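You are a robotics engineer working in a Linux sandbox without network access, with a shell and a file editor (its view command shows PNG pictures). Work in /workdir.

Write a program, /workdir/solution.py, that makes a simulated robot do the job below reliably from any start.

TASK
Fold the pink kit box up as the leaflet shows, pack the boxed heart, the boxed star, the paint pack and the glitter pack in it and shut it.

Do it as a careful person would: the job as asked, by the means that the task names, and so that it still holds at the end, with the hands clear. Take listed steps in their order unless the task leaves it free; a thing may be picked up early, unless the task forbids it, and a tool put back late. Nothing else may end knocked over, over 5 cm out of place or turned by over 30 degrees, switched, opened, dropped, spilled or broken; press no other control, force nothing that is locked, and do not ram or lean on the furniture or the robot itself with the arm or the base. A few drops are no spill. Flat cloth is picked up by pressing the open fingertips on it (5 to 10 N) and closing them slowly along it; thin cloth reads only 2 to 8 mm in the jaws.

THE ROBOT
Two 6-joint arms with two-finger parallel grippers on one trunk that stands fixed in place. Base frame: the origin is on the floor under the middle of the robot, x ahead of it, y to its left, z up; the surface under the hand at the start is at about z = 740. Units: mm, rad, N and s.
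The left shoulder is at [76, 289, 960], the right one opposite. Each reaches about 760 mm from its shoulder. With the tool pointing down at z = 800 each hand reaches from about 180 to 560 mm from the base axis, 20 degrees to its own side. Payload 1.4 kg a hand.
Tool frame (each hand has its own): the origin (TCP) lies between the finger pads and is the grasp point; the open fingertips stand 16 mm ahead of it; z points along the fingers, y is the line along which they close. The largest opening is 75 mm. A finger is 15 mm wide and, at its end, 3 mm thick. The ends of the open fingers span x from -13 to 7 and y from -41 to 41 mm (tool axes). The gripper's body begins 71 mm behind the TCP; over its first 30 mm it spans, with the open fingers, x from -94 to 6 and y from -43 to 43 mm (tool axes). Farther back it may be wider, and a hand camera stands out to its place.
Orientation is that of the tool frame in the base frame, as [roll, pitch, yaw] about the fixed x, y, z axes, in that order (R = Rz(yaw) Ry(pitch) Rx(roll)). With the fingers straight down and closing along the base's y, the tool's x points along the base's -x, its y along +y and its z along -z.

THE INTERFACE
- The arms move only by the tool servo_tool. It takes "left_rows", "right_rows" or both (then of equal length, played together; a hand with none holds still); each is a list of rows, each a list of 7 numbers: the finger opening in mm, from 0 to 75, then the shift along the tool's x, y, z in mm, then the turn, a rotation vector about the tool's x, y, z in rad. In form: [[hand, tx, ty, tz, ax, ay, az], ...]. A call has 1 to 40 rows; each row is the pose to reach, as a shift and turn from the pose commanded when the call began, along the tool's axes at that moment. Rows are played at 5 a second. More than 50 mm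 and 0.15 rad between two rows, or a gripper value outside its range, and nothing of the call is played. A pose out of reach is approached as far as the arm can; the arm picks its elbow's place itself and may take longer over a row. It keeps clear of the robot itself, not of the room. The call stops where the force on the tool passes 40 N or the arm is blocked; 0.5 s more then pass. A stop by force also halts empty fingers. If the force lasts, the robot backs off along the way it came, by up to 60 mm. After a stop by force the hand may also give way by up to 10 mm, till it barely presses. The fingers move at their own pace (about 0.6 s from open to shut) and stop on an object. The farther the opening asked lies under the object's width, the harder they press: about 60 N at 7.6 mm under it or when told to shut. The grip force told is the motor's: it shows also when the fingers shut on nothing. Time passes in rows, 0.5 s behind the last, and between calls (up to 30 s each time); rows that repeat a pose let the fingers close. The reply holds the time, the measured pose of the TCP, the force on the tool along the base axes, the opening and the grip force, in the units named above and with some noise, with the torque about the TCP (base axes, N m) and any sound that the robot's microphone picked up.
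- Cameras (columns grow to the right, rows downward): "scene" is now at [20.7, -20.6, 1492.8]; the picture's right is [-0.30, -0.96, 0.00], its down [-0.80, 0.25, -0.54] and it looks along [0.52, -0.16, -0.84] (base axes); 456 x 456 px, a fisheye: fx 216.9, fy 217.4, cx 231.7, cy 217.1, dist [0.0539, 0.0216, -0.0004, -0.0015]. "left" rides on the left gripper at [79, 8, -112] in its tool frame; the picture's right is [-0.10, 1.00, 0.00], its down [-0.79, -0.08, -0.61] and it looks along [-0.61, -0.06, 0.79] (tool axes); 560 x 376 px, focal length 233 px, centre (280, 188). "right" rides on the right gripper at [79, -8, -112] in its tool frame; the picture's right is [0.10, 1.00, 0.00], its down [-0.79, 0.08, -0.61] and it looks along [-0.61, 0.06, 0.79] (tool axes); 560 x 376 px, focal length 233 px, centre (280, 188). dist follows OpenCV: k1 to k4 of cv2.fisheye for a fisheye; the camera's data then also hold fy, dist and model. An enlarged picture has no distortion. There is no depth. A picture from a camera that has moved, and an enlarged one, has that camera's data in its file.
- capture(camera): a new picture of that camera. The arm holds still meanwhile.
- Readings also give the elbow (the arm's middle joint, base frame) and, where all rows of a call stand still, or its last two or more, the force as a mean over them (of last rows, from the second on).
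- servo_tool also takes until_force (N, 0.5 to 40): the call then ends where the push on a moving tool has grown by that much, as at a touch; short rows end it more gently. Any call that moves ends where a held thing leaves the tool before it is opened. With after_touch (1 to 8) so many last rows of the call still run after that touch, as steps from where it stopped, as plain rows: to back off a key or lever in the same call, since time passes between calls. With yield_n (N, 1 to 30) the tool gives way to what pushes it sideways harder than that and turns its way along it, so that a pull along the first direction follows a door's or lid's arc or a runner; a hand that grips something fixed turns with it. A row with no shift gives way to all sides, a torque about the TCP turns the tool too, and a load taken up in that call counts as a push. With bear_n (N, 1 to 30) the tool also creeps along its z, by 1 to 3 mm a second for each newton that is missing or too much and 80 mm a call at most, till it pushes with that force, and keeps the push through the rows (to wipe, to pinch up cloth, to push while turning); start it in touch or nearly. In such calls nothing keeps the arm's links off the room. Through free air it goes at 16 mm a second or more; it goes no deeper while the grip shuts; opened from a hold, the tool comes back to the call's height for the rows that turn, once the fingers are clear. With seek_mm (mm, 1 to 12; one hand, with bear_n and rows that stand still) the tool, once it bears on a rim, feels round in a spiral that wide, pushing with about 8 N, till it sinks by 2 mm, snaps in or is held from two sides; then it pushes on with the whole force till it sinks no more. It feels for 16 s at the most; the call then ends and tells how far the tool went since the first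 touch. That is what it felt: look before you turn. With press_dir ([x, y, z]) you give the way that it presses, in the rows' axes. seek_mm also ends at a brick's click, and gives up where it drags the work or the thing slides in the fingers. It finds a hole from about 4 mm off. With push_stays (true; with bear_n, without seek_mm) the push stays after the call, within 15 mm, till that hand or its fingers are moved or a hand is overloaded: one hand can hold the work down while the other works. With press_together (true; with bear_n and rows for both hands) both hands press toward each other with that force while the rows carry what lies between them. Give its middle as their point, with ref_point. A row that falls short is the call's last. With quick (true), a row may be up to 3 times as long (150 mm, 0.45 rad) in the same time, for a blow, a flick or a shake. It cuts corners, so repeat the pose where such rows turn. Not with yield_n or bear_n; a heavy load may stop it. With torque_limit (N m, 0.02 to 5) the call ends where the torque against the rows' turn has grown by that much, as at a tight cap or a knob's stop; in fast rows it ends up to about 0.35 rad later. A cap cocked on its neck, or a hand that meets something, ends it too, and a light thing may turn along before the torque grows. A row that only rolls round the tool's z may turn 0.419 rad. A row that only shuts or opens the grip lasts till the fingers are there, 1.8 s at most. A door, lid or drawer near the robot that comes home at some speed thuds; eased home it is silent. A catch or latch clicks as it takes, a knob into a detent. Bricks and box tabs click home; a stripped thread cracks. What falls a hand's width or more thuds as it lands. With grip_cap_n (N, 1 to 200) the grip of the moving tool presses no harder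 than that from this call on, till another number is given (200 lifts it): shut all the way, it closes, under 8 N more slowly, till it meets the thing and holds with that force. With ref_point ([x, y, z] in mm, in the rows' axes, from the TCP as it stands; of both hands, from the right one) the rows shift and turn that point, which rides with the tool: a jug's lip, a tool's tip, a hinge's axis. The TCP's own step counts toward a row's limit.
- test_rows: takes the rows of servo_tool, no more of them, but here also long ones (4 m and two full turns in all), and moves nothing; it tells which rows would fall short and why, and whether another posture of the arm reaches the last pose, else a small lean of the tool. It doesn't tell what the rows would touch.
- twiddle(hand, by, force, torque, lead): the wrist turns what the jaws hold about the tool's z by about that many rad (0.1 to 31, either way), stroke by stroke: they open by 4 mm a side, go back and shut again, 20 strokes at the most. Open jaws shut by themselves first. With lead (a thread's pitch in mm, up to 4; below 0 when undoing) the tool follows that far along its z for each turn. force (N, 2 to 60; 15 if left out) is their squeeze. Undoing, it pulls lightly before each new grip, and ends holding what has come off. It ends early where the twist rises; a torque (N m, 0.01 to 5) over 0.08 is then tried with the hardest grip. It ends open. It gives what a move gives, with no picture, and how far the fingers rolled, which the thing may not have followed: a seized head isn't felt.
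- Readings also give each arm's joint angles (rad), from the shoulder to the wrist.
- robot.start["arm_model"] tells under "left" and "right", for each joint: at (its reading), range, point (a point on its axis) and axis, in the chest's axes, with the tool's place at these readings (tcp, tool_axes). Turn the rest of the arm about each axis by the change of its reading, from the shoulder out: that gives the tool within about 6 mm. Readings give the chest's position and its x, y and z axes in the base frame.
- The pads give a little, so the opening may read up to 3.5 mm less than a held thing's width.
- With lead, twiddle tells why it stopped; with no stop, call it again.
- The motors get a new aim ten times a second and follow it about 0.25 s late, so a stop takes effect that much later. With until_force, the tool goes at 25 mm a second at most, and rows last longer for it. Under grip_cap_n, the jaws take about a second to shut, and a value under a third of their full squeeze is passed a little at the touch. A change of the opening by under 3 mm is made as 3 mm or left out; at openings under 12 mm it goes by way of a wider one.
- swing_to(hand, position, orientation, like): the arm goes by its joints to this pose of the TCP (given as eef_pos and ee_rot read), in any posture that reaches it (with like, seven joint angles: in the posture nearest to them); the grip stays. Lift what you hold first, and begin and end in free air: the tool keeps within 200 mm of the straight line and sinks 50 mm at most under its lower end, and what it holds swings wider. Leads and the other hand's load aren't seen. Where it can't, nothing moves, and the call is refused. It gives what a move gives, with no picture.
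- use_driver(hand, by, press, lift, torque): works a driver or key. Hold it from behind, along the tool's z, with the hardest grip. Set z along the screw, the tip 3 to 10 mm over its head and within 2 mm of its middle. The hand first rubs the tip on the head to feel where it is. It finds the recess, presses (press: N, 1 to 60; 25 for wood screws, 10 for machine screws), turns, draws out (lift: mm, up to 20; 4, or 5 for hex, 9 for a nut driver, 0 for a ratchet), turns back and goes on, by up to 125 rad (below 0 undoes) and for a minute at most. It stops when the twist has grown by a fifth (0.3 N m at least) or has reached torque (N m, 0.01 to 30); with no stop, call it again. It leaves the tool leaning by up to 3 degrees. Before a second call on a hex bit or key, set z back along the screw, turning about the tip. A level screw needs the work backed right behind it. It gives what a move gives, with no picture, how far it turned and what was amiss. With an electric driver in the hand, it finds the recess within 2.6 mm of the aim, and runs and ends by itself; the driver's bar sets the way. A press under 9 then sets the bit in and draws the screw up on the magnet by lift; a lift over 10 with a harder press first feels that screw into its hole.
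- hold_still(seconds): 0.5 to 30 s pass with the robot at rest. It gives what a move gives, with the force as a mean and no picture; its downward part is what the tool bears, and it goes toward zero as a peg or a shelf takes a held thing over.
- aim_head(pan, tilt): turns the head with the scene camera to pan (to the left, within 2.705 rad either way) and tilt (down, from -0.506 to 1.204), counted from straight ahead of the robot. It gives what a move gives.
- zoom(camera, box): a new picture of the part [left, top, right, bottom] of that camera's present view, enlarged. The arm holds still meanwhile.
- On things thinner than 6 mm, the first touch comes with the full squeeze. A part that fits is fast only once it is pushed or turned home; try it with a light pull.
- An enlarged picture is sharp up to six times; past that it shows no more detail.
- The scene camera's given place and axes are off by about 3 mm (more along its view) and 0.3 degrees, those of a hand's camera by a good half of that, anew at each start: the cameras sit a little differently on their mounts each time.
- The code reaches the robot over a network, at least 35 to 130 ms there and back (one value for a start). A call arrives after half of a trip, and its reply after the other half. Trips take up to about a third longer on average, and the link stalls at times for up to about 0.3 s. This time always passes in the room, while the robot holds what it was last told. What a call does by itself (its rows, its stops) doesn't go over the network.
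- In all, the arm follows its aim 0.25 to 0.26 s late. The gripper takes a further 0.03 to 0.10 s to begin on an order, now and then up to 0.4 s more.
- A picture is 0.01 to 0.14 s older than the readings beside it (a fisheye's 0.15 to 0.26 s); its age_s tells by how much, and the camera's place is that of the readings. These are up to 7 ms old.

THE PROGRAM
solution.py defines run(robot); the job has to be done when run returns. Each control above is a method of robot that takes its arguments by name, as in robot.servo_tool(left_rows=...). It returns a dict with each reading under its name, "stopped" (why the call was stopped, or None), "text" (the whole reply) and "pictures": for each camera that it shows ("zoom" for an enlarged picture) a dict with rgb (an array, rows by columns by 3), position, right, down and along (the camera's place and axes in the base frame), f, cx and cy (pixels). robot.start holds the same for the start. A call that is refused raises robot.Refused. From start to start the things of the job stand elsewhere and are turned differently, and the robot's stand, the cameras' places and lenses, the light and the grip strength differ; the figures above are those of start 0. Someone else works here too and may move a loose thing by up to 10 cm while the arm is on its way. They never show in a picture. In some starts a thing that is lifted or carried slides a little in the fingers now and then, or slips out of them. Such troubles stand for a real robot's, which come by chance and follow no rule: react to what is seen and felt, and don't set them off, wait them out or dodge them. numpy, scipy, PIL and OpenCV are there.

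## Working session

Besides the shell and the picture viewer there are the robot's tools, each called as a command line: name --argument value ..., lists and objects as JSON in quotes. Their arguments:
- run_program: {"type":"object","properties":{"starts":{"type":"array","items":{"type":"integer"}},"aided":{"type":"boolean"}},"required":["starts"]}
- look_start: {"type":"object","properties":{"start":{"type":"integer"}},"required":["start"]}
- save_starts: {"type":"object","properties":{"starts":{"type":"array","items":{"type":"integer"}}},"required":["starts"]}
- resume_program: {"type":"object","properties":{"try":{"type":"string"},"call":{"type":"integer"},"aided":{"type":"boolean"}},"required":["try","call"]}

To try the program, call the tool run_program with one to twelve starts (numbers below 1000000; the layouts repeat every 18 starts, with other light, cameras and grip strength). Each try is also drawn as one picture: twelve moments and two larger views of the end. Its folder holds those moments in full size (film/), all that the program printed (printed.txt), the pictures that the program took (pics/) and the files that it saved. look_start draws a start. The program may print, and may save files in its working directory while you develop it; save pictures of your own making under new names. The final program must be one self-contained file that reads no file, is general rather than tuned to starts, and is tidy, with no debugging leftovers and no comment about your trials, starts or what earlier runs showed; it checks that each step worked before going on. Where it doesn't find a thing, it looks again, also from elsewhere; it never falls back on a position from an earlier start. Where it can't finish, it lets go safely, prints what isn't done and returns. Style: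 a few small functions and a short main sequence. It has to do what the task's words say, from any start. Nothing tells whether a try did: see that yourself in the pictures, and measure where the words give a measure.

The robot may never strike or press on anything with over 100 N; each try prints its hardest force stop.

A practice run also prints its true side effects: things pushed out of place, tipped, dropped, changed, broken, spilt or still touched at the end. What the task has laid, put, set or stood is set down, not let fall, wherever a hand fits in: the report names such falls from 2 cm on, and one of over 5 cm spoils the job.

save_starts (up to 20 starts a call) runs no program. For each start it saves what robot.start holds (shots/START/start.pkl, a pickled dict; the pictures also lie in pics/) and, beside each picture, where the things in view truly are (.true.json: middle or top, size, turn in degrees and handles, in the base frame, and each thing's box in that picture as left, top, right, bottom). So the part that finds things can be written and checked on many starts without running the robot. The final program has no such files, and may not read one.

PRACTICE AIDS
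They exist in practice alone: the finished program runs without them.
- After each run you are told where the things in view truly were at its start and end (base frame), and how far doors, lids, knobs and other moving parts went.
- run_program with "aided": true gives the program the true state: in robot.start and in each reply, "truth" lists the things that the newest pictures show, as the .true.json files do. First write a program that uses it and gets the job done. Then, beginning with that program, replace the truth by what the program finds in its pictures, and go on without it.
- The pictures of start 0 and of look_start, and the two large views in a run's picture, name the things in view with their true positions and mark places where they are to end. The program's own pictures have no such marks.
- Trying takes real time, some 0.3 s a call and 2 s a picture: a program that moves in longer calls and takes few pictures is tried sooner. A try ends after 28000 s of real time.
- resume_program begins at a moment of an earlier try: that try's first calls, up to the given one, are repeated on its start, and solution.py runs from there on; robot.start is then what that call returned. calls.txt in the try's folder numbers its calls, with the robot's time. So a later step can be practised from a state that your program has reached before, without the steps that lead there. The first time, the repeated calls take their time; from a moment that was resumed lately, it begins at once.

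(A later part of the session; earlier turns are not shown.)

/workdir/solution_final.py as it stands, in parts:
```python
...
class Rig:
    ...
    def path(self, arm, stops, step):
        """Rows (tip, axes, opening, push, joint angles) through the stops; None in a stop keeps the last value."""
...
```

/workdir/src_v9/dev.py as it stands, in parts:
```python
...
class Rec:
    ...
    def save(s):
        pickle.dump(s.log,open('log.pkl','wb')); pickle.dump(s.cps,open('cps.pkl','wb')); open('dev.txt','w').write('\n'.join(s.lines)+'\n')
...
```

```bash
cd /workdir && cp -r src src_v9 && cp solution.py solution_v9.py && cp solution.py solution_final.py && python3 - <<'EOF'
import glob,os
from PIL import Image,ImageDraw
fs=sorted((int(os.path.basename(f).split('_')[0]),f) for f in glob.glob('runs/065_start1028/pics/*.png'))
print([os.path.basename(f)[:-4] for n,f in fs][-26:])
hs=[(n,f) for n,f in fs if 'left' in f][-5:]
zs=[(n,f) for n,f in fs if 'zoom' in f][-2:]
W=Image.new('RGB',(1680,752))
for i,(n,f) in enumerate(hs[:4]+zs):
    im=Image.open(f); im=im.resize((376*im.width//im.height,376)); ImageDraw.Draw(im).text((3,3),f'{n}',fill='yellow'); W.paste(im,(560*(i%3),376*(i//3)))
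W.save('v/s.png')
EOF
```

```text
['093_zoom', '096_left', '109_zoom', '110_zoom', '111_zoom', '112_zoom', '113_zoom', '116_left', '126_zoom', '127_zoom', '128_zoom', '131_left', '135_zoom', '136_zoom', '138_zoom', '140_left', '145_zoom', '146_zoom', '147_zoom', '150_left', '154_zoom', '155_zoom', '156_zoom', '159_left', '163_zoom', '164_zoom']
```

View /workdir/v/s.png

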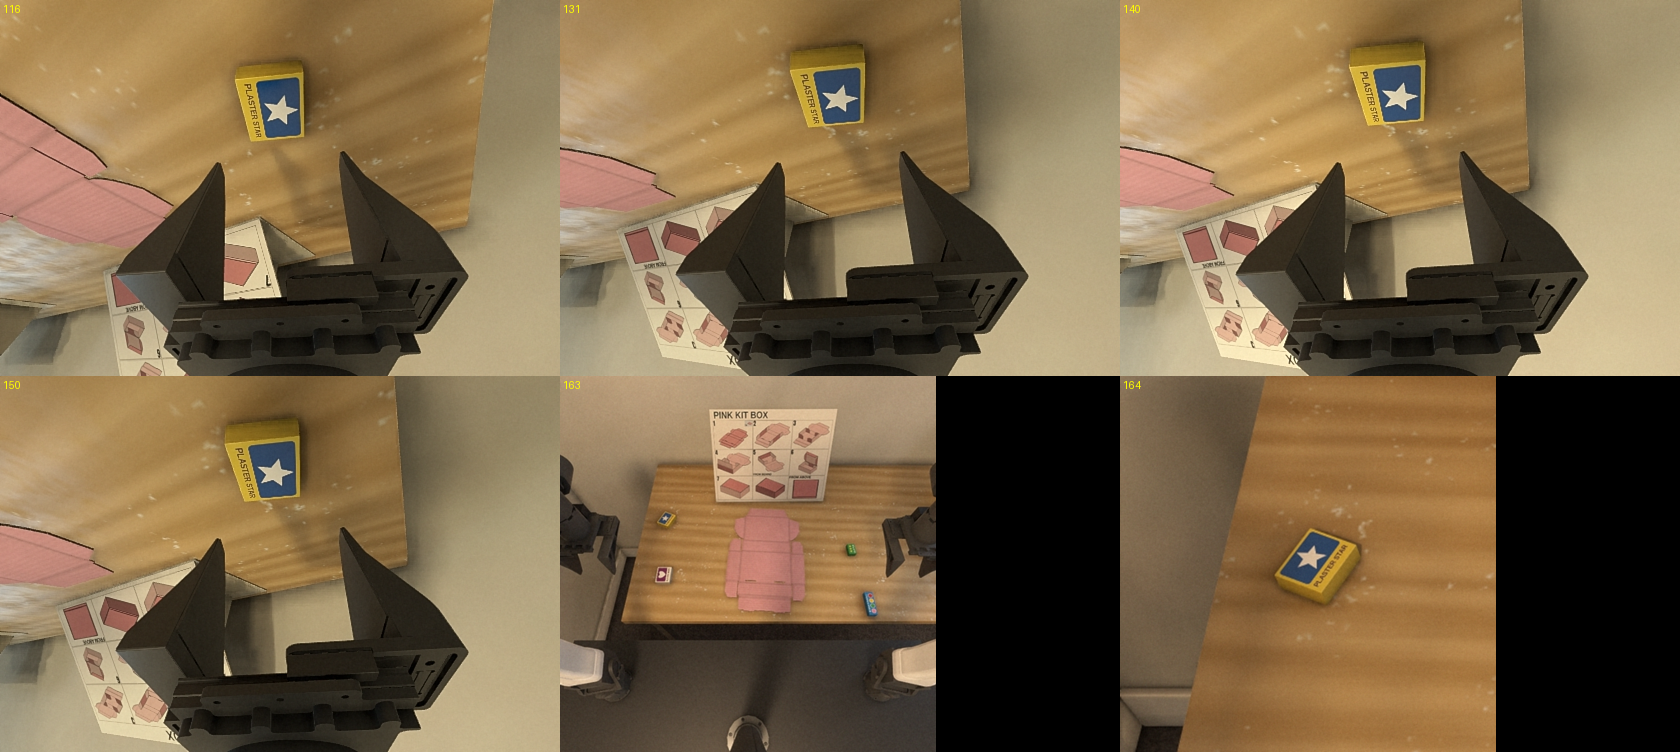

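```bash
cd /workdir && cat src/d_see.py
```

```text
PLACE = ["x", "y", "yaw"]
HIDDEN = 195
PINK, GREY = (0.11, 0.38), (-0.25, 0.45)


class View:
    """A picture with its camera."""

    def __init__(self, picture):
        self.rgb = picture["rgb"]  #dev
        self.eye = np.array(picture["position"], float)
        self.R = Rotation.from_matrix(np.array([picture[k] for k in ("right", "down", "along")]).T).as_matrix()
        self.f, self.centre = picture["f"], vec(picture["cx"], picture["cy"]) - 0.5
        rgb = picture["rgb"].astype(np.float32)
        burnt = (rgb[..., 0] > 248) & (rgb[..., 1] < 230)
        rgb[burnt, 0] = np.maximum(255, 1.37 * rgb[burnt, 1])
        log = np.log(cv2.GaussianBlur(rgb, (0, 0), 0.6) + 8)
        self.tint = log[..., ::2] - log[..., 1:2]
        self.pink = self.tint.sum(2)
        self.tint -= np.median(self.tint[self.pink <= max(-0.14, np.percentile(self.pink, 3))], 0)

    def project(self, points):
        c = (points - self.eye) @ self.R
        return self.centre + self.f * c[..., :2] / np.maximum(c[..., 2:], 1)

    def point(self, pixel, height=0):
        """The point at this height over the table that a pixel shows."""
        ray = self.R @ vec(*(pixel - self.centre), self.f)
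        return self.eye + ray * (TABLE + height - self.eye[2]) / ray[2]

    def card(self):
        """For each pixel, from -1 to 1, how much it looks like a face of the card and not like table or cut edge."""
        line = cv2.morphologyEx(self.pink, cv2.MORPH_BLACKHAT, np.ones((7, 7)))
        card = np.clip(np.clip((self.pink - 0.06) / 0.2, -1, 1) - 2 * np.clip((line - 0.1) / 0.1, 0, 1), -1, 1)
        card[max(0, int(self.project(vec(HIDDEN, 0, TABLE))[1])):] = 0
        return card

    def unlike(self, colour):
        """How far each pixel's tint, taken relative to the wood's, lies from this one."""
        return np.linalg.norm(self.tint - np.float32(colour), axis=2)

    def keyed(self, item):
        """The pixels of the item's key colour."""
        return (self.unlike(item.key) < 0.55 * np.linalg.norm(item.key)).astype(np.uint8)

    def goods(self):
        """How much each pixel looks like an item: -1 for table or card, 0.2 for white or grey, 1 for a vivid colour."""
        odd = np.minimum(np.minimum(self.unlike((0, 0)), self.unlike(PINK)), 0.5)
        vivid = np.clip((np.minimum(odd, self.unlike(GREY)) - 0.35) / 0.1, -1, 1)
        nearby = np.maximum(cv2.dilate(odd, np.ones((5, 5))), 0.25)
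        return 0.6 * np.clip((odd - 0.06 - 0.3 * nearby) / 0.08, -1, 1) + 0.4 * vivid


class Fit:
    """Moves a thing till its drawing covers as much of the evidence in a view as it can."""

    def __init__(self, thing, view, evidence):
        self.thing, self.view, self.evidence = thing, view, cv2.resize(evidence, None, fx=2, fy=2)

    def covered(self):
        """Sum and mean of the evidence under the drawing."""
        faces = [(2 * self.view.project(polygon) + 0.5, weight) for polygon, weight in self.thing.faces(self.view.eye)]
        corners, size = np.concatenate([polygon for polygon, _ in faces]), np.array(self.evidence.shape[1::-1])
        low = np.clip(corners.min(0), 0, size - 1).astype(int)
        high = np.clip(corners.max(0) + 2, low + 1, size).astype(int)
        drawing = np.zeros((high - low)[::-1], np.float32)
        for polygon, weight in faces:
            cv2.fillPoly(drawing, [np.rint(16 * (polygon - low)).astype(np.int32)], weight, shift=4)
        total = cv2.sumElems(drawing * self.evidence[low[1]:high[1], low[0]:high[0]])[0]
        return total, total / max(1, cv2.sumElems(drawing)[0])

    def score(self, change):
        self.thing.pose.update(change)
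        return self.covered()[0]

    def choose(self, changes):
        self.thing.pose.update(max(changes, key=self.score))

    def climb(self, keys, steps):
        pose, best = self.thing.pose, self.score({})
        for step in steps:
            before = None
            while best != before:
                before = best
                for key, sign in product(keys, (1, -1)):
                    old = pose[key]
                    score = self.score({key: old + sign * step * {"x": 1, "y": 1, "yaw": self.thing.swing}.get(key, 2)})
                    if score <= best:
                        pose[key] = old
                    best = max(best, score)
        return dict(pose)


def overhead(rig, point, span):
    """An enlarged picture from the head, about span wide at this point."""
    c = (point - rig.head.eye) @ rig.head.R
    middle = rig.head.centre + rig.head.f * np.arctan2(np.hypot(*c[:2]), c[2]) * unit(c[:2])
    half = rig.head.f * np.arctan(span / 2 / np.linalg.norm(c))
    corners = np.clip([*(middle - half), *(middle + half)], 0, len(rig.head.pink))
    return View(rig.robot.zoom(camera="scene", box=corners.tolist())["pictures"]["zoom"])


def survey(rig):
    """The whole of the table that the hands can reach."""
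    return overhead(rig, vec(430, 0, TABLE), 1150)


def blobs(mask):
    """The middles of a mask's patches, the largest first."""
    _, _, stats, middles = cv2.connectedComponentsWithStats(mask.astype(np.uint8))
    return middles[1 + np.argsort(-stats[1:, cv2.CC_STAT_AREA])]


def search_box(view, box):
    """Finds the box anywhere in the view, however it is turned."""
    fit, found = Fit(box, view, view.card()), []
    for pixel, yaw in product(blobs(view.pink > 0.12)[:1], range(0, 360, 24)):
        x, y, _ = view.point(pixel) - spin(yaw) @ vec(0, 45, 0)
        box.pose.update(x=x, y=y, yaw=yaw)
        found.append(fit.climb(PLACE, (16, 8, 4)))
    fit.choose(found or [{}])


def settle(fit, start, parts):
    """The box's best pose near a start, with these panels folded by any angle."""
    fit.thing.pose.update(start)
    for steps in ((2, 1), (1, 0.5, 0.25)):
        angles = product(range(0, 130, 3 if len(parts) < 2 else 10), repeat=len(parts))
        fit.choose([dict(zip(parts, guess)) for guess in angles])
        fit.climb(PLACE + list(parts), steps)
    return dict(fit.thing.pose)


def look(rig, box, *parts):
    """Parks the hands and measures where the box is and how far these panels are folded; gives the view."""
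    rig.park()
    for _ in range(4):
        before = box.origin
        view = overhead(rig, box.at(0, 45, 15), 500)
        fit = Fit(box, view, view.card())
        fit.choose([settle(fit, start, parts) for start in (dict(box.pose), fit.climb(PLACE, (8, 4, 2)))])
        report(rig, box, parts, fit)  #dev
        if fit.covered()[1] < 0.2:
            search_box(survey(rig), box)
        elif np.linalg.norm(box.origin - before) < 30:
            return view
    raise Failed("the box is not to be seen")


def spot_item(view, item, within=np.inf):
    """Tries the item's shape on the patches of its key colour; a patch that goes on past the item's ends counts less."""
    fit, found, last = Fit(item, view, view.goods()), [], dict(item.pose)
    tints = [Fit(item, view, view.tint[..., k].copy()) for k in (0, 1)]
    places = [view.point(pixel, 17) for pixel in blobs(cv2.dilate(view.keyed(item), np.ones((3, 3))))]
    places = [p for p in places if 150 < p[0] < 720 and abs(p[1]) < 560 and np.linalg.norm(p - item.origin) < within]
    for x, y, _ in places[:5]:
        trials = []
        for yaw in range(0, 360 if item.label else 180, 30):
            item.pose.update(x=x, y=y, yaw=yaw)
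            trials.append(fit.climb(PLACE, (4, 2, 1, 0.5, 0.25)))
        fit.choose(trials)
        pose, miss = dict(item.pose), np.linalg.norm([tint.covered()[1] for tint in tints] - item.mean)
        if miss < 0.17 + 0.45 * np.linalg.norm(item.mean) and fit.covered()[1] > -0.25:
            for x, y, _ in [item.at(end * item.size[0], 0, 0) for end in (0.7, -0.7)]:
                item.pose.update(x=x, y=y)
                miss += fit.covered()[1] / 4
            found.append((miss, pose))
    item.pose.update(min(found, key=lambda entry: entry[0], default=(0, last))[1])
    return bool(found)


def find_item(rig, item):
    """Finds the item with the head, on the whole table and then from close by; failing that, with a hand's camera."""
    rig.park()
    if spot_item(survey(rig), item) and spot_item(overhead(rig, item.origin, 300), item, 60):
        return
    say('not seen by the head', item.name)  #dev
    for arm, y in product(rig.arms, (400, 230, 60)):
        rig.park()
        rig.go(arm, (vec(440, y * arm.sign, TABLE + 170), attitude(0), 0, FREE))
        if spot_item(hand_view(rig, arm), item):
            return rig.park()
    raise Failed(f"the {item.name} is not to be seen")
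```

```bash
cd /workdir && cat src/f_pack.py && cat lib.py
```

```text
class Hold:
    """How a hand holds an item: the fingertips' place and the tool's axes in the item's frame, and the gripped width."""

    def __init__(self, arm, item, yaw, tilt):
        self.arm, self.width = arm, item.size[0 if yaw % 180 else 1]
        self.point, self.R = vec(0, 0, 4), tilted(attitude(yaw), tilt)

    def over(self, place, height=0):
        return place.at(*self.point) + height * UP, place.R @ self.R

    def strain(self, *places):
        return sum(self.arm.strain([self.over(place)]) for place in places)

    def full(self):
        return abs(self.arm.opening + 1 - self.width) < 5

    def check(self):
        if not self.full():
            raise Failed("the item is not in the fingers")


def take(rig, item, goals, yaws):
    """Looks at the item from above and grips it so that it can be laid at one of the goals; gives the hold and that goal."""
    arms = sorted(rig.arms, key=lambda arm: np.linalg.norm(item.origin - arm.points[0]))
    for _ in range(3):
        options = [(Hold(arm, item, yaw + flip, tilt), goal)
                   for tilt, arm, yaw, flip, goal in product((15, 28, 5, 38), arms, yaws, (0, 180), goals)]
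        hold, goal = easiest(options, lambda option: option[0].strain(item, option[1]))
        arm, before = hold.arm, Frame(**item.pose)
        rig.go(arm, (*hold.over(item, 110), min(75, hold.width + 30), FREE), hold.over(item, 55))
        if not spot_item(hand_view(rig, arm), item, 130):
            raise Failed(f"the {item.name} is gone")
        item.pose["yaw"], arms = before.yaw + wrap(item.yaw - before.yaw, 180), [arm]
        say('take', item.name, arm.side, hold.width, 'tilt %.0f' % np.degrees(np.arccos(-hold.R[2, 2])), item.origin[:2], item.origin[:2] - before.origin[:2], round(item.yaw - before.yaw), 'strain %.0f' % hold.strain(item, goal))  #dev
        if np.linalg.norm(item.origin - before.origin) < 12 and abs(item.yaw - before.yaw) < 12:
            break
    rig.track(arm, hold.over(item, 40), hold.over(item, 20), hold.over(item))
    tell(arm, item)  #dev
    if arm.where()[0][2] > TABLE + 12:
        raise Failed(f"the fingers do not get round the {item.name}")
    rig.go(arm, (None, None, 0), grip_cap_n=25)
    hold.check()
    point = item.local(arm.where()[0])
    hold.point = point - hold.R[:, 1] * (hold.R[:, 1] @ point)
    say('  grip', arm.opening, hold.point)  #dev
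    return hold, goal


def lay_down(rig, hold, place, heights):
    """Lowers the held item through these heights till it rests, then opens the fingers a little and leaves."""
    arm, trim = hold.arm, FREE[:3]
    for pose in [hold.over(place, height) for height in heights]:
        trim = rig.track(arm, pose, trim=trim)
        hold.check()
        if arm.where()[0][2] > pose[0][2] + 13:
            tell(arm, place, 'stuck')  #dev
            raise Failed("something is in the item's way")
    tell(arm, place, 'laid')  #dev
    rig.go(arm, (None, None, hold.width + 7), grip_cap_n=200)
    rig.go(arm, (arm.aim[0] + 30 * UP,), (arm.aim[0] + 90 * UP,), step=12)


def move_item(rig, item, goal, yaws, height, descent):
    """Carries the item at this height and lays it at the goal. If it does not go down there, it is put back."""
    hold, goal = take(rig, item, [Frame(*goal.origin[:2], goal.yaw + flip) for flip in (0, 180)], yaws)
    begin, end = [bearing(-(place.R @ hold.R)[:, 0]) for place in (item, goal)]
    halfway = Frame(*(item.origin + goal.origin)[:2] / 2, item.yaw + (end - begin) / 2)
    way = [hold.over(place, height) for place in (item, halfway, goal)]
    try:
        rig.go(hold.arm, *way, step=25)
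        hold.check()
        lay_down(rig, hold, goal, descent)
    except Failed:
        if hold.full():
            rig.go(hold.arm, *way[::-1], step=25)
            lay_down(rig, hold, item, (12, -1))
        raise


def awkward(point):
    """By how much a point lies too near or too far for a hand to grip there in any direction."""
    return max(0, 290 - point[0], np.hypot(point[0] - 60, abs(point[1]) - 300) - 460)


def cramped(box, point):
    """By how much a point is awkward or lacks room from the blank: now, on its way and at the work place."""
    gaps = []
    for place in underway(box, centred(box)) + underway(centred(box), WORK):
        x, y, _ = place.local(point)
        gaps.append(np.hypot(max(0, abs(x) - 131), max(0, abs(y - 49) - 209)))
    return max(awkward(point), 75 - min(gaps))


def bare_spots(view, tolerance):
    """The places on the table that show nothing but wood all around."""
    odd = cv2.medianBlur(view.unlike((0, 0)), 5)
    around = np.array([vec(x, y, 0) for x, y in product(range(-56, 57, 8), repeat=2) if np.hypot(x, y) < 60])
    spots = [vec(x, y, TABLE) for x, y in product(range(300, 541, 20), range(-540, 541, 20))]
    return [spot for spot in spots
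            if np.mean(map_coordinates(odd, view.project(spot + around)[:, ::-1].T, order=1, cval=1) > tolerance) < 0.02]


def free_spot(view, box, item):
    """A bare spot near the item and out of the blank's way; if there is none, more tint is put down to glare."""
    for tolerance in (0.2, 0.25, 0.3, 0.35):
        spots = [spot for spot in bare_spots(view, tolerance) if spot[1] * item.origin[1] > 0 and cramped(box, spot) < 8]
        if spots:
            return min(spots, key=lambda spot: 30 * cramped(box, spot) + np.linalg.norm(spot - item.origin))
    raise Failed("there is no bare spot on the table")


def lay_aside(rig, box, item):
    spot = free_spot(survey(rig), box, item)
    say('aside', item.name, item.origin[:2], '->', spot[:2], cramped(box, spot))  #dev
    move_item(rig, item, Frame(*spot[:2], 0), (0, 90) if item.size[0] < 60 else (0,), 33, (12, -1))


def put_aside(rig, box, item):
    """Clears the item away if it lies where the box is to be folded."""
    find_item(rig, item)
    achieve(rig, f"moving the {item.name} aside", lambda: cramped(box, item.origin) < 18,
            lambda: lay_aside(rig, box, item), lambda: find_item(rig, item), 5)


def in_place(view, box, item):
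    """Whether the view shows the item's key colour at the item's place in the box."""
    top = [box.at(*item.place + item.size[:2] * share, 20) for share in product(np.linspace(-0.5, 0.5, 15), repeat=2)]
    return map_coordinates(view.keyed(item), view.project(np.array(top))[:, ::-1].T, order=0).mean() > 0.17


def pack(rig, box, item):
    def lay_in():
        if awkward(item.origin) > 18:
            return lay_aside(rig, box, item)
        goal = Frame(*box.at(item.place[0], item.place[1] + next(shifts), 0)[:2], box.yaw)
        move_item(rig, item, goal, (item.across,), 68 if box.local(item.origin)[1] < 60 else 92, (56, 48, 34, 22, 8, 2))

    def check():
        item.packed = in_place(look(rig, box), box, item)
        say('packed?', item.name, item.packed, *[box.local(vec(*t['centre'])) for k, t in rig.robot.truth.items() if k == item.name])  #dev
        if not item.packed:
            find_item(rig, item)

    shifts = cycle((0, 4, -4))
    check()
    achieve(rig, f"packing the {item.name}", lambda: item.packed, lay_in, check, 7)
import glob,pickle
for f in sorted(glob.glob('/workdir/src/?_*.py')): exec(compile(open(f).read(),f,'exec'))
np.set_printoptions(precision=1, suppress=True, linewidth=170)
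def start(s): return pickle.load(open(f'/workdir/shots/{s}/start.pkl','rb'))
def log(r): return pickle.load(open((glob.glob(f'/workdir/runs/{r}/log.pkl')+glob.glob(f'/workdir/runs/{r}*/log.pkl'))[0],'rb'))
import json
def truth0(s):
    T={}
    for f in glob.glob(f'/workdir/shots/{s}/pics/*.true.json'): T.update({t['name']:t for t in json.load(open(f))['things']})
    return T
def say(*a): print(*a)
def tell(*a): pass
def snap(*a,**k): pass
def report(*a): pass
def checkpoint(*a): pass
def unplain(o,memo):
    if id(o) in memo: return memo[id(o)]
    if isinstance(o,dict) and '__c' in o:
        memo[id(o)]=r=object.__new__(globals()[o['__c']]); r.__dict__.update({k:unplain(v,memo) for k,v in o.items() if k!='__c'}); return r
    if isinstance(o,dict): return {k:unplain(v,memo) for k,v in o.items()}
    if isinstance(o,(list,tuple)): return type(o)(unplain(v,memo) for v in o)
    return o
def cp(run,name):
    n,t,d=pickle.load(open(f'/workdir/runs/{run}/cps.pkl','rb'))[name]; rig=object.__new__(Rig); rig.__dict__.update(unplain(pickle.loads(d),{})); rig.n=n; return rig
```

```bash
cd /workdir && cat src/c_box.py && cat src/h_main.py && cat runs/065_start1028/printed.txt && ls runs/065_start1028/pics | tr '\n' ' ' && cat runs/065_start1028/pics/131_left.json && grep -n "def hand_view" -A12 src/*.py
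```

```text
def mirrored(half):
    return [(-half[0][0], half[0][1]), *half, *[(-x, y) for x, y in half[:0:-1]]]


# The flat blank: each panel's parent and outline. The first edge is its crease. Side 1 is at +x, side -1 mirrors it.
PANELS = {
    "base": (None, mirrored([(86.5, -61.5), (86.5, 61.5)])),
    "front wall": ("base", mirrored([(87.5, -61.5), (87.5, -107)])),
    "wall top": ("front wall", mirrored([(83.5, -107), (83.5, -113.5)])),
    "inner wall": ("wall top", mirrored([(83.2, -113.5), (81, -156), (65.5, -156), (63, -159.3), (33, -159.3), (30, -156)])),
    "back wall": ("base", mirrored([(87.5, 61.5), (87.5, 107.5)])),
    "lid": ("back wall", mirrored([(83, 107.5), (83, 221)])),
    "flap": ("lid", mirrored([(77.5, 221), (65, 257.5)])),
}
for _s in (1, -1):
    for _name, _parent, _outline in (
            ("side", "base", [(86.5, -58.5), (86.5, 58.5), (131.5, 58.5), (131.5, -58.5)]),
            ("front ear", ("side", _s), [(90, -58.5), (129.5, -58.5), (129.5, -97), (119, -116), (90, -116)]),
            ("back ear", ("side", _s), [(90, 58.5), (129.5, 58.5), (129.5, 91.5), (119, 111.5), (90, 111.5)]),
            ("wing", "lid", [(83, 114), (83, 214), (118.5, 200.5), (118.5, 154), (104.5, 128.5), (96, 119.5), (89, 115.5)])):
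        PANELS[_name, _s] = _parent, [(_s * x, y) for x, y in _outline]
BLANK = [[(0, 257.5), (65, 257.5), (77.5, 221), (82.5, 221), (83, 214), (118.5, 200.5), (118.5, 154),
          (104.5, 128.5), (96, 119.5), (89, 115.5)],
         [(90, 111.5), (119, 111.5), (129.5, 91.5), (129.5, 59), (131.5, 58.5), (131.5, -58.5), (129.5, -59),
          (129.5, -97), (119, -116), (90, -116)],
         [(83.2, -116), (81, -156), (65.5, -156), (63, -159.3), (33, -159.3), (30, -156), (0, -156)]]


class Frame:
    """A place on the table. For the box, x points to a side, y toward the lid and z up from the table."""

    def __init__(self, x, y, yaw):
        self.pose = dict(x=x, y=y, yaw=yaw)

    origin = property(lambda self: vec(self.pose["x"], self.pose["y"], TABLE))
    yaw = property(lambda self: self.pose["yaw"])
    R = property(lambda self: spin(self.yaw))

    def at(self, *p):
        return self.origin + self.R @ vec(*p)

    def local(self, p):
        return (p - self.origin) @ self.R


WORK = Frame(385, 0, 180)


def hinged(outline):
    """A panel's corners, a point on its crease and the way that the panel lies from there."""
    corners = np.array([(x, y, CARD / 2) for x, y in outline])
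    out = unit(cross(corners[1] - corners[0], UP))
    return corners, corners[0], out * np.sign(out @ (corners[2] - corners[0]))


HINGED = {part: hinged(outline) for part, (_, outline) in PANELS.items()}


class Box(Frame):
    """The kit box: its place, how far each panel is folded (in degrees) and the items that go in it."""
    swing = 0.4

    def __init__(self, x=385, y=0, yaw=0):
        super().__init__(x, y, yaw)
        self.pose.update(dict.fromkeys(PANELS, 0.0))
        self.kit = [Item(*entry) for entry in KIT]

    def faces(self, eye):
        """What the eye sees, from the bottom up: polygons that count 1 for a pink face and 0 for a cut edge."""
        placed, slabs = {None: (self.R, self.origin)}, []
        for part, (parent, _) in PANELS.items():
            corners, point, out = HINGED[part]
            R, t = placed[parent]
            Q = turn(np.radians(self.pose[part]) * cross(out, UP))
            placed[part] = R, t = R @ Q, t + R @ (point - Q @ point)
            middle = corners @ R.T + t
            skin = R[:, 2] * np.copysign(CARD / 2, R[:, 2] @ (eye - middle[0]))
            slabs.append((middle + skin, middle - skin))
        for near, far in sorted(slabs, key=lambda slab: round(slab[0][:, 2].mean() / 4)):
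            if near[:, 2].max() > TABLE + 8:
                yield np.r_[near[1:], near[:1], far[:1], far[:0:-1]], 0
            yield near, 1


class Item(Frame):
    """A block to pack: its size, key and mean tint, its place in the box and how the fingers are turned there."""
    swing = 2

    def __init__(self, name, size, key, mean, place, across, label=()):
        super().__init__(0, 0, 0)
        self.name, self.size, self.key, self.mean = name, vec(*size), key, vec(*mean)
        self.place, self.across, self.label, self.packed = vec(*place), across, label, False

    def corners(self):
        return self.origin + (np.array(list(product((-0.5, 0.5), (-0.5, 0.5), (0, 1)))) * self.size) @ self.R.T

    def faces(self, eye):
        """The block's faces, and with more weight the vivid label of a pale one."""
        corners = self.corners()
        for face in ([1, 3, 7, 5], [0, 1, 3, 2], [4, 5, 7, 6], [0, 1, 5, 4], [2, 3, 7, 6]):
            yield corners[face], 1
        if self.label:
            yield np.array([self.at(x, y, self.size[2]) for x, y in self.label]), 3


KIT = (("paint pack", (75, 26, 17), (-0.85, 0.9), (-0.45, 0.46), (-26, -21), 0),
       ("glitter pack", (40, 26, 17), (-1.17, -0.24), (-0.58, -0.16), (44, -21), 0),
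       ("boxed heart", (56, 46, 17), (0.93, 1.33), (0.25, 0.68), (-35, 28), 90, mirrored([(24.5, -9), (24.5, 19)])),
       ("boxed star", (56, 46, 17), (-0.85, 0.9), (-0.21, 0.07), (35, 28), 90))


def attempt(rig, task, step):
    """Runs a step and tells whether it went through; if not, the hands ease off."""
    try:
        step()
        return True
    except (Failed, rig.robot.Refused) as reason:
        say('!!', task, reason)  #dev
        print(f"Trouble while {task}: {reason}.")
        rig.let_go()
        return False


def achieve(rig, task, done, act, check, tries=4):
    """Acts and checks, again and again, till the task is done."""
    for _ in range(tries):
        if done():
            return
        attempt(rig, task, act)
        if not attempt(rig, task, check):
            check()
    if not done():
        raise Failed(f"{task} did not work")


def centre(rig, box):
    achieve(rig, "sliding the blank into reach", lambda: np.linalg.norm(box.origin - centred(box).origin) < 25,
            lambda: drag(rig, box), lambda: look(rig, box))


def fetch(rig, box):
    """Brings the box to the work place, its front toward the left arm and its lid toward the right one."""
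    achieve(rig, "turning the box",
            lambda: np.linalg.norm(box.origin - WORK.origin) < 25 and abs(wrap(box.yaw - WORK.yaw)) < 10,
            lambda: carry(rig, box), lambda: look(rig, box))


def fold(rig, box, panel, angle, method, tries=4, **how):
    """Works on a panel till it stays folded by this angle."""
    def act():
        (centre if name == "side" else fetch)(rig, box)
        method(rig, box, panel, **how)

    name = panel if isinstance(panel, str) else panel[0]
    achieve(rig, f"folding the {name}", lambda: box.pose[panel] >= angle, act, lambda: look(rig, box, panel), tries)


def get_ready(rig, box):
    """Finds the flat blank and calibrates both arms on it."""
    rig.box = box  #dev
    rig.park()
    rig.robot.aim_head(pan=0.0, tilt=1.1)
    rig.head = View(rig.robot.capture(camera="scene")["pictures"]["scene"])
    search_box(survey(rig), box)
    look(rig, box)
    for arm in rig.arms:
        for _ in range(3):
            before, agreed = box.origin, calibrate(rig, arm, box)
            look(rig, box)
            if agreed and np.linalg.norm(box.origin - before) < 3:
                break
        else:
            raise Failed(f"the {arm.side} arm could not be calibrated")


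def make_room(rig, box):
    for item in box.kit:
        put_aside(rig, box, item)
    look(rig, box)


def fold_sides(rig, box):
    for side in (1, -1):
        fold(rig, box, ("side", side), 74, pry, 12, upto=140, hold=15)


def fold_ears(rig, box):
    for ear in product(("front ear", "back ear"), (1, -1)):
        fold(rig, box, ear, 76, fold_ear)


def lock_front(rig, box):
    def act():
        fetch(rig, box)
        roll_front(rig, box)
        check()
        if box.pose["front wall"] > 78:
            flatten_top(rig, box)

    def check():
        box.pose["wall top"] = 84
        look(rig, box, "front wall", "inner wall")

    fold(rig, box, "front wall", 8, tip_up)
    checkpoint(rig, 'ftip')  #dev
    rig.clicks = 0
    achieve(rig, "locking the front wall", lambda: rig.clicks and box.pose["front wall"] > 78, act, check, 7)
    box.pose.update(dict.fromkeys(["front wall", "wall top", "inner wall", *product(["side", "front ear"], (1, -1))], 90))


def crease_lid(rig, box):
    """Bends the wings in past square and the flap only half way: its spring is what keeps the lid shut."""
    for side in (1, -1):
        fold(rig, box, ("wing", side), 92, pry, 12, upto=165, hold=20)
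    checkpoint(rig, 'wings')  #dev
    fold(rig, box, "flap", 45, pry, 10, press=28, squeeze=18)
    fold(rig, box, "back wall", 7, tip_up)


def pack_kit(rig, box):
    for item in box.kit:
        pack(rig, box, item)


def shut(rig, box):
    def act():
        fetch(rig, box)
        lower_lid(rig, box)
        tuck_flap(rig, box)

    def check():
        box.pose.update({"back wall": 89, "lid": 91, "flap": 88})
        look(rig, box, "back wall", "lid")

    achieve(rig, "lowering the lid", lambda: box.pose["lid"] > 30, act, check)
    if box.pose["back wall"] + box.pose["lid"] < 176:
        raise Failed("the lid has sprung open again")


STEPS = {"finding the box": get_ready, "making room": make_room, "folding the sides": fold_sides,
         "folding the ears": fold_ears, "locking the front wall": lock_front, "folding the lid": crease_lid,
         "packing the kit": pack_kit, "shutting the box": shut}


def run(robot):
    rig, box, left = Rig(robot), Box(), list(STEPS)
    while left and attempt(rig, left[0], lambda: STEPS[left[0]](rig, box)):
        del left[0]
    attempt(rig, "clearing the hands", rig.park)
    print("Not done: " + ", ".join(left) + "." if left else "The box is folded, packed and shut.")
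Trouble while moving the boxed star aside: the item is not in the fingers.
Trouble while moving the boxed star aside: the boxed star is gone.
Trouble while moving the boxed star aside: the boxed star is gone.
Trouble while moving the boxed star aside: the boxed star is gone.
Trouble while moving the boxed star aside: the boxed star is gone.
Trouble while making room: moving the boxed star aside did not work.
Not done: making room, folding the sides, folding the ears, locking the front wall, folding the lid, packing the kit, shutting the box.
000_left.json 000_left.png 000_right.json 000_right.png 000_scene.json 000_scene.png 005_scene.json 005_scene.png 006_zoom.json 006_zoom.png 007_zoom.json 007_zoom.png 010_left.json 010_left.png 012_left.json 012_left.png 015_left.json 015_left.png 017_left.json 017_left.png 020_left.json 020_left.png 022_left.json 022_left.png 025_left.json 025_left.png 027_zoom.json 027_zoom.png 030_right.json 030_right.png 032_right.json 032_right.png 035_right.json 035_right.png 037_right.json 037_right.png 040_right.json 040_right.png 042_right.json 042_right.png 045_right.json 045_right.png 047_zoom.json 047_zoom.png 048_zoom.json 048_zoom.png 049_zoom.json 049_zoom.png 051_zoom.json 051_zoom.png 053_right.json 053_right.png 067_zoom.json 067_zoom.png 068_zoom.json 068_zoom.png 070_zoom.json 070_zoom.png 071_zoom.json 071_zoom.png 072_zoom.json 072_zoom.png 075_right.json 075_right.png 088_zoom.json 088_zoom.png 089_zoom.json 089_zoom.png 091_zoom.json 091_zoom.png 092_zoom.json 092_zoom.png 093_zoom.json 093_zoom.png 096_left.json 096_left.png 109_zoom.json 109_zoom.png 110_zoom.json 110_zoom.png 111_zoom.json 111_zoom.png 112_zoom.json 112_zoom.png 113_zoom.json 113_zoom.png 116_left.json 116_left.png 126_zoom.json 126_zoom.png 127_zoom.json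 127_zoom.png 128_zoom.json 128_zoom.png 131_left.json 131_left.png 135_zoom.json 135_zoom.png 136_zoom.json 136_zoom.png 138_zoom.json 138_zoom.png 140_left.json 140_left.png 145_zoom.json 145_zoom.png 146_zoom.json 146_zoom.png 147_zoom.json 147_zoom.png 150_left.json 150_left.png 154_zoom.json 154_zoom.png 155_zoom.json 155_zoom.png 156_zoom.json 156_zoom.png 159_left.json 159_left.png 163_zoom.json 163_zoom.png 164_zoom.json 164_zoom.png {"position": [527.3, 367.3, 879.9], "right": [0.5174, 0.8549, 0.0378], "down": [0.33, -0.2401, 0.9129], "along": [0.7896, -0.4599, -0.4062], "f": 233.3, "cx": 280.0, "cy": 188.0, "age_s": 0.021}src/d_true.py:54:def hand_view(rig, arm):
src/d_true.py-55-    """A picture of the hand's camera, placed by the calibrated arm."""
src/d_true.py-56-    view = View(rig.robot.capture(camera=arm.side)["pictures"][arm.side])
src/d_true.py-57-    p0, R0 = arm.seen
src/d_true.py-58-    view.mount, view.q = (R0.T @ (view.eye - p0), R0.T @ view.R), arm.q
src/d_true.py-59-    view.eye, view.R = camera_pose(arm, view)
src/d_true.py-60-    rig.robot.log[-1][2]['cam'] = (view.eye, view.R)  #dev
src/d_true.py-61-    return view
src/d_true.py-62-
src/d_true.py-63-
src/d_true.py-64-def camera_pose(arm, view):
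src/d_true.py-65-    p, R = arm.bent(view.q)[:2]
src/d_true.py-66-    return p + R @ (view.mount[0] + arm.errors[9:]), R @ view.mount[1]
```

```bash
cd /workdir && cat src/a_base.py src/b_move.py
```

```text
import re
from contextlib import suppress
from itertools import cycle, product, takewhile

import cv2
import numpy as np
from scipy.ndimage import map_coordinates
from scipy.spatial.transform import Rotation

TABLE = 740.0
CARD = 2.6
UP = np.array([0.0, 0.0, 1.0])
TIP = np.array([2.0, 0.0, 16.0])
JOINTS = [0, 1, 3, 4, 5, 6]
STIFF = np.array([72, 72, 72, 10, 10, 10.0])
SAG = np.radians([0, 0.07, 0.17, 0.6, 0.5, 0])
FREE = np.zeros(6)
BULGES = np.array([[95, 0, -128], [-94, 0, -100], [-44, 0, -220], [0, 43, -60], [0, -43, -60]])


class Failed(Exception):
    """A step that could not be done."""


def vec(*v):
    return np.array(v, float)


def unit(v):
    return np.asarray(v, float) / np.linalg.norm(v)


def turn(v):
    return cv2.Rodrigues(np.asarray(v, float))[0]


def spin(degrees):
    return turn(np.radians(degrees) * UP)


def bearing(v):
    return np.degrees(np.arctan2(v[1], v[0]))


def wrap(angle, period=360):
    return (angle + period / 2) % period - period / 2


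def rotvec(R):
    return Rotation.from_matrix(R).as_rotvec()


def cross(a, b):
    return np.array([a[1] * b[2] - a[2] * b[1], a[2] * b[0] - a[0] * b[2], a[0] * b[1] - a[1] * b[0]])


def shove(force, at=(0, 0, 0)):
    """A push: a force and its torque, when it acts so far from the middle of the fingertips."""
    return np.r_[force, cross(at, force)]


def attitude(yaw, lean=0.0, toward=0.0):
    """Tool axes: fingers down and turned by yaw, then leant so that they point toward a bearing (degrees)."""
    t = np.radians(toward)
    tilt = turn(np.radians(lean) * vec(np.sin(t), -np.cos(t), 0))
    return tilt @ spin(yaw) @ np.diag([-1.0, 1.0, -1.0])


def tilted(R, degrees):
    """The tool turned about the line along which its fingers close."""
    return R @ turn(vec(0, -np.radians(degrees), 0))


class Arm:
    """One arm: its kinematics, the errors of its readings and the pose last commanded."""

    def __init__(self, start, side):
        model = start["arm_model"][side]
        chest = np.array(start["chest position"])
        self.side, self.sign = side, 1 if side == "left" else -1
        self.home = np.array(model["at"])[JOINTS]
        self.limits = np.array(model["range"])[JOINTS]
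        self.limits[2, 0] += 0.56  # a nearly straight elbow follows badly
        self.points = np.array(model["point"])[JOINTS] + chest
        self.axes = [unit(a) for a in np.array(model["axis"])[JOINTS]]
        self.tcp = np.array(model["tcp"]) + chest
        self.tool = Rotation.from_matrix(np.array(model["tool_axes"]).T).as_matrix()
        self.errors = np.zeros(12)
        self.read(start)
        self.resync()
        self.grip = min(75.0, self.opening)

    def read(self, reply):
        self.q = np.array(reply[self.side + "_joint angles"])[JOINTS]
        self.seen = (np.array(reply[self.side + "_eef_pos"]),
                     Rotation.from_euler("xyz", reply[self.side + "_ee_rot"]).as_matrix())
        self.opening = reply[self.side + "_opening"]
        self.squeeze = reply[self.side + "_grip_force"]
        self.force = np.array(reply[self.side + "_force"])

    def resync(self):
        """Take the pose that was reached as the commanded one."""
        self.told, self.q_told, self.push, self.adrift = self.seen, self.q, FREE, True
        self.aim = self.where()

    def chain(self, q):
        """TCP, tool axes, joint points and joint axes at these joint angles."""
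        R, t, points, axes = np.eye(3), np.zeros(3), [], []
        for axis, point, angle in zip(self.axes, self.points, q - self.home):
            points.append(R @ point + t)
            axes.append(R @ axis)
            Q = turn(axis * angle)
            t, R = t + R @ (point - Q @ point), R @ Q
        return R @ self.tcp + t, R @ self.tool, np.array(points), np.array(axes)

    def bent(self, q):
        """The chain as it truly stands, with gravity's sag and the calibrated errors."""
        p, R, P, A = self.chain(q)
        masses = [(1, 1.3, (P[1] + P[2]) / 2), (2, 1.0, (P[2] + P[3]) / 2), (3, 0.7, P[4]),
                  (5, 0.8, p + R @ vec(-44, 0, -90))]
        load = [9.8e-3 * A[j] @ cross(UP, sum(m * (c - P[j]) for link, m, c in masses if link >= j))
                for j in range(6)]
        p, R, P, A = self.chain(q + self.errors[:6] + SAG * load)
        return p + self.errors[6:9], R, P + self.errors[6:9], A

    def where(self):
        """True place of the fingertips and true tool axes."""
        p, R = self.bent(self.q - SAG * STIFF * (self.q_told - self.q))[:2]
        return p + R @ TIP, R

    def pushing(self, q, push):
        """The joint angles to command so that the fingertips, held at q, give this push."""
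        p, R, P, A = self.bent(q)
        levers = np.cross(A, p + R @ TIP - P)
        ahead = (1 / STIFF + SAG) * (levers @ push[:3] + A @ push[3:]) / 1000
        ahead /= max(1, np.linalg.norm(ahead @ levers) / 104)
        return np.clip(q + ahead, self.limits[:, 0] + 0.02, self.limits[:, 1] - 0.02)

    def solve(self, tip, R, q):
        """Joint readings that truly give this pose, and the miss in mm and degrees: the tool's attitude gives way first."""
        low, high = self.limits[:, 0] + 0.04, self.limits[:, 1] - 0.04
        for _ in range(40):
            p, S, P, A = self.bent(q)
            p = p + S @ TIP
            miss = np.r_[tip - p, 15 * rotvec(R @ S.T)]
            J = np.vstack([np.cross(A, p - P).T, 15 * A.T])
            for _ in range(3):
                step = np.linalg.solve(J.T @ J + (3 + 20 * np.linalg.norm(miss)) * np.eye(6), J.T @ miss)
                J[:, ((q <= low) & (step < 0)) | ((q >= high) & (step > 0))] = 0
            q = np.clip(q + step / max(1, np.abs(step).max() / 0.3), low, high)
            if np.abs(step).max() < 3e-4:
                break
        return q, np.linalg.norm(miss[:3]), np.degrees(np.linalg.norm(miss[3:]) / 15)

    def strain(self, poses):
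        """How badly these poses suit the arm: degrees that the tool gives way, plus any lack of room at the trunk."""
        q, worst = vec(0, 0.8, 1.4, 0.9, 1.57, 0), 0
        for tip, R, *_ in poses:
            q, miss, askew = self.solve(tip, R, q)
            hand = tip + BULGES @ R.T
            crowded = np.minimum(190 - hand[:, 0], 920 - hand[:, 2]).max()
            worst = max(worst, askew + 10 * miss + max(0, crowded))
        return worst

    def heading(self, point, yaw):
        """Of the two yaws that close the fingers along the same line, the one that suits the wrist."""
        ahead = bearing(point - self.points[0])
        return ahead + wrap(yaw - ahead, 180)


def between(a, b, step, swing=0.125):
    """Poses (tip, axes, opening, push) from a to b, in rows no longer than step."""
    w = rotvec(a[1].T @ b[1])
    n = int(max(1, np.ceil(np.linalg.norm(b[0] - a[0]) / step), np.ceil(np.linalg.norm(w) / swing),
                np.ceil(np.linalg.norm(b[3][:3] - a[3][:3]) / 4)))
    return [(a[0] + (b[0] - a[0]) * t, a[1] @ turn(w * t), b[2], a[3] + (b[3] - a[3]) * t)
            for t in np.arange(1, n + 1) / n]


def evened(paths):
    n = max(map(len, paths.values()))
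    return {arm: rows + rows[-1:] * (n - len(rows)) for arm, rows in paths.items()}


class Rig:
    """The robot with its two calibrated arms."""

    def __init__(self, robot):
        self.robot = robot
        self.left, self.right = Arm(robot.start, "left"), Arm(robot.start, "right")
        self.arms = (self.left, self.right)
        self.clicks, self.head = 0, None

    def path(self, arm, stops, step):
        """Rows (tip, axes, opening, push, joint angles) through the stops; None in a stop keeps the last value."""
        last, poses = (*arm.aim, arm.grip, arm.push), []
        for stop in stops:
            if len(stop) == 3 and stop[0] is None and stop[1] is None:
                poses += [last] * 2
            poses += between(last, [old if new is None else new for old, new in zip(last, (*stop, None, None, None))], step)
            last = poses[-1]
        q, told, rows = arm.q, arm.q_told, []
        for tip, R, grip, push in poses:
            q, miss, askew = arm.solve(tip, R, q)
            if miss > 3 or askew > 45:
                raise Failed(f"the {arm.side} hand does not reach {tip.round()}")
            goal = arm.pushing(q, push)
            (p0, R0), (p1, R1) = arm.chain(told)[:2], arm.chain(goal)[:2]
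            n = 1 + int(max(np.linalg.norm(p1 - p0) / 44, np.linalg.norm(rotvec(R0.T @ R1)) / 0.135))
            rows += [(tip, R, grip, push, told + (goal - told) * k / n) for k in range(1, n + 1)]
            told = goal
        return rows

    def send(self, paths, **options):
        call = {}
        for arm, rows in paths.items():
            p0, R0 = arm.told
            call[arm.side + "_rows"] = out = []
            for tip, R, grip, push, q in rows:
                p, S = arm.chain(q)[:2]
                out.append([float(v) for v in (grip, *(R0.T @ (p - p0)), *rotvec(R0.T @ S))])
        try:
            reply = self.robot.servo_tool(**call, **options)
        except self.robot.Refused as refusal:
            raise Failed(f"a move was refused: {refusal}")
        for arm, rows in paths.items():
            tip, R, arm.grip, arm.push, arm.q_told = rows[-1]
            arm.told, arm.aim = arm.chain(arm.q_told)[:2], (tip, R)
        self.clicks += reply["text"].count("click")
        for arm in self.arms:
            arm.read(reply)
        return reply

    def play(self, paths, **options):
        """Plays the rows. After a snap in the jaws, or a jolt while both hands press, they take up their work again."""
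        for _ in range(6):
            paths = evened(paths)
            while True:
                reply = self.send({arm: rows[:40] for arm, rows in paths.items()}, **options)
                if reply["stopped"] or "out of reach" in reply["text"]:
                    break
                paths = {arm: rows[40:] for arm, rows in paths.items()}
                if not any(paths.values()):
                    return
            jolt = re.search(r"row (\d+) \((\w+) hand\): the (force|held thing)", reply["stopped"] or "")
            done = max(0, int(jolt[1]) - 2) if jolt else 0
            left = {arm: paths[arm][done:] if arm in paths else [(*arm.aim, arm.grip, arm.push)] for arm in self.arms}
            for arm in self.arms if reply["stopped"] else paths:
                arm.resync()
            if not jolt or jolt[3] == "force" and not all(rows[0][3].any() for rows in left.values()):
                break
            again = evened({arm: self.path(arm, [left[arm][0][:4]], 10) for arm in self.arms})
            paths = {arm: again[arm] + left[arm][1:] for arm in self.arms}
        raise Failed("a move was stopped: " + (reply["stopped"] or "out of reach"))

    def anchor(self, arm):
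        """After a stop the commanded pose is only roughly known: an absolute move in free air sets it again."""
        if arm.adrift:
            p, R = arm.told
            reply = self.robot.swing_to(hand=arm.side, position=p.tolist(), like=np.insert(arm.q_told, 2, 0).tolist(),
                                        orientation=Rotation.from_matrix(R).as_euler("xyz").tolist())
            arm.read(reply)
            arm.adrift = False

    def wait(self, seconds):
        self.clicks += self.robot.hold_still(seconds=seconds)["text"].count("click")

    def go(self, arm, *stops, step=35, **options):
        self.play({arm: self.path(arm, stops, step)}, **options)

    def track(self, arm, *stops, trim=FREE[:3]):
        """Goes from stop to stop, each time making up for what the soft joints fell short; gives the last correction."""
        for tip, *rest in stops:
            self.go(arm, (tip + trim, *rest), step=8)
            trim = np.clip(trim + 0.8 * (tip - arm.where()[0]), -14, 14)
        return trim

    def lift_off(self, arm, height=70):
        """Lifts a pressing hand without dragging the card."""
        tip = vec(*arm.where()[0][:2], arm.aim[0][2])
        self.go(arm, (tip,), (None, None, None, FREE), (tip + height * UP,))

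    def let_go(self):
        """Eases off and opens both hands where they are."""
        for arm in self.arms:
            with suppress(Failed):
                self.go(arm, (*arm.where(), None, FREE), (None, None, min(75, arm.opening + 20)), grip_cap_n=200)

    def park(self):
        """Takes both hands up and out of the head's view."""
        paths = {}
        for arm in self.arms:
            tip, spot = arm.aim[0], vec(280, 350 * arm.sign, TABLE + 240)
            if np.linalg.norm(tip - spot) > 1:
                rise = [(vec(*tip[:2], TABLE + 110), None, None, FREE), (None,), (None,)] if tip[2] < TABLE + 110 else []
                paths[arm] = self.path(arm, [*rise, (spot, attitude(0), None, FREE)], 40)
        if paths:
            self.play(paths)
        for arm in self.arms:
            self.anchor(arm)
```

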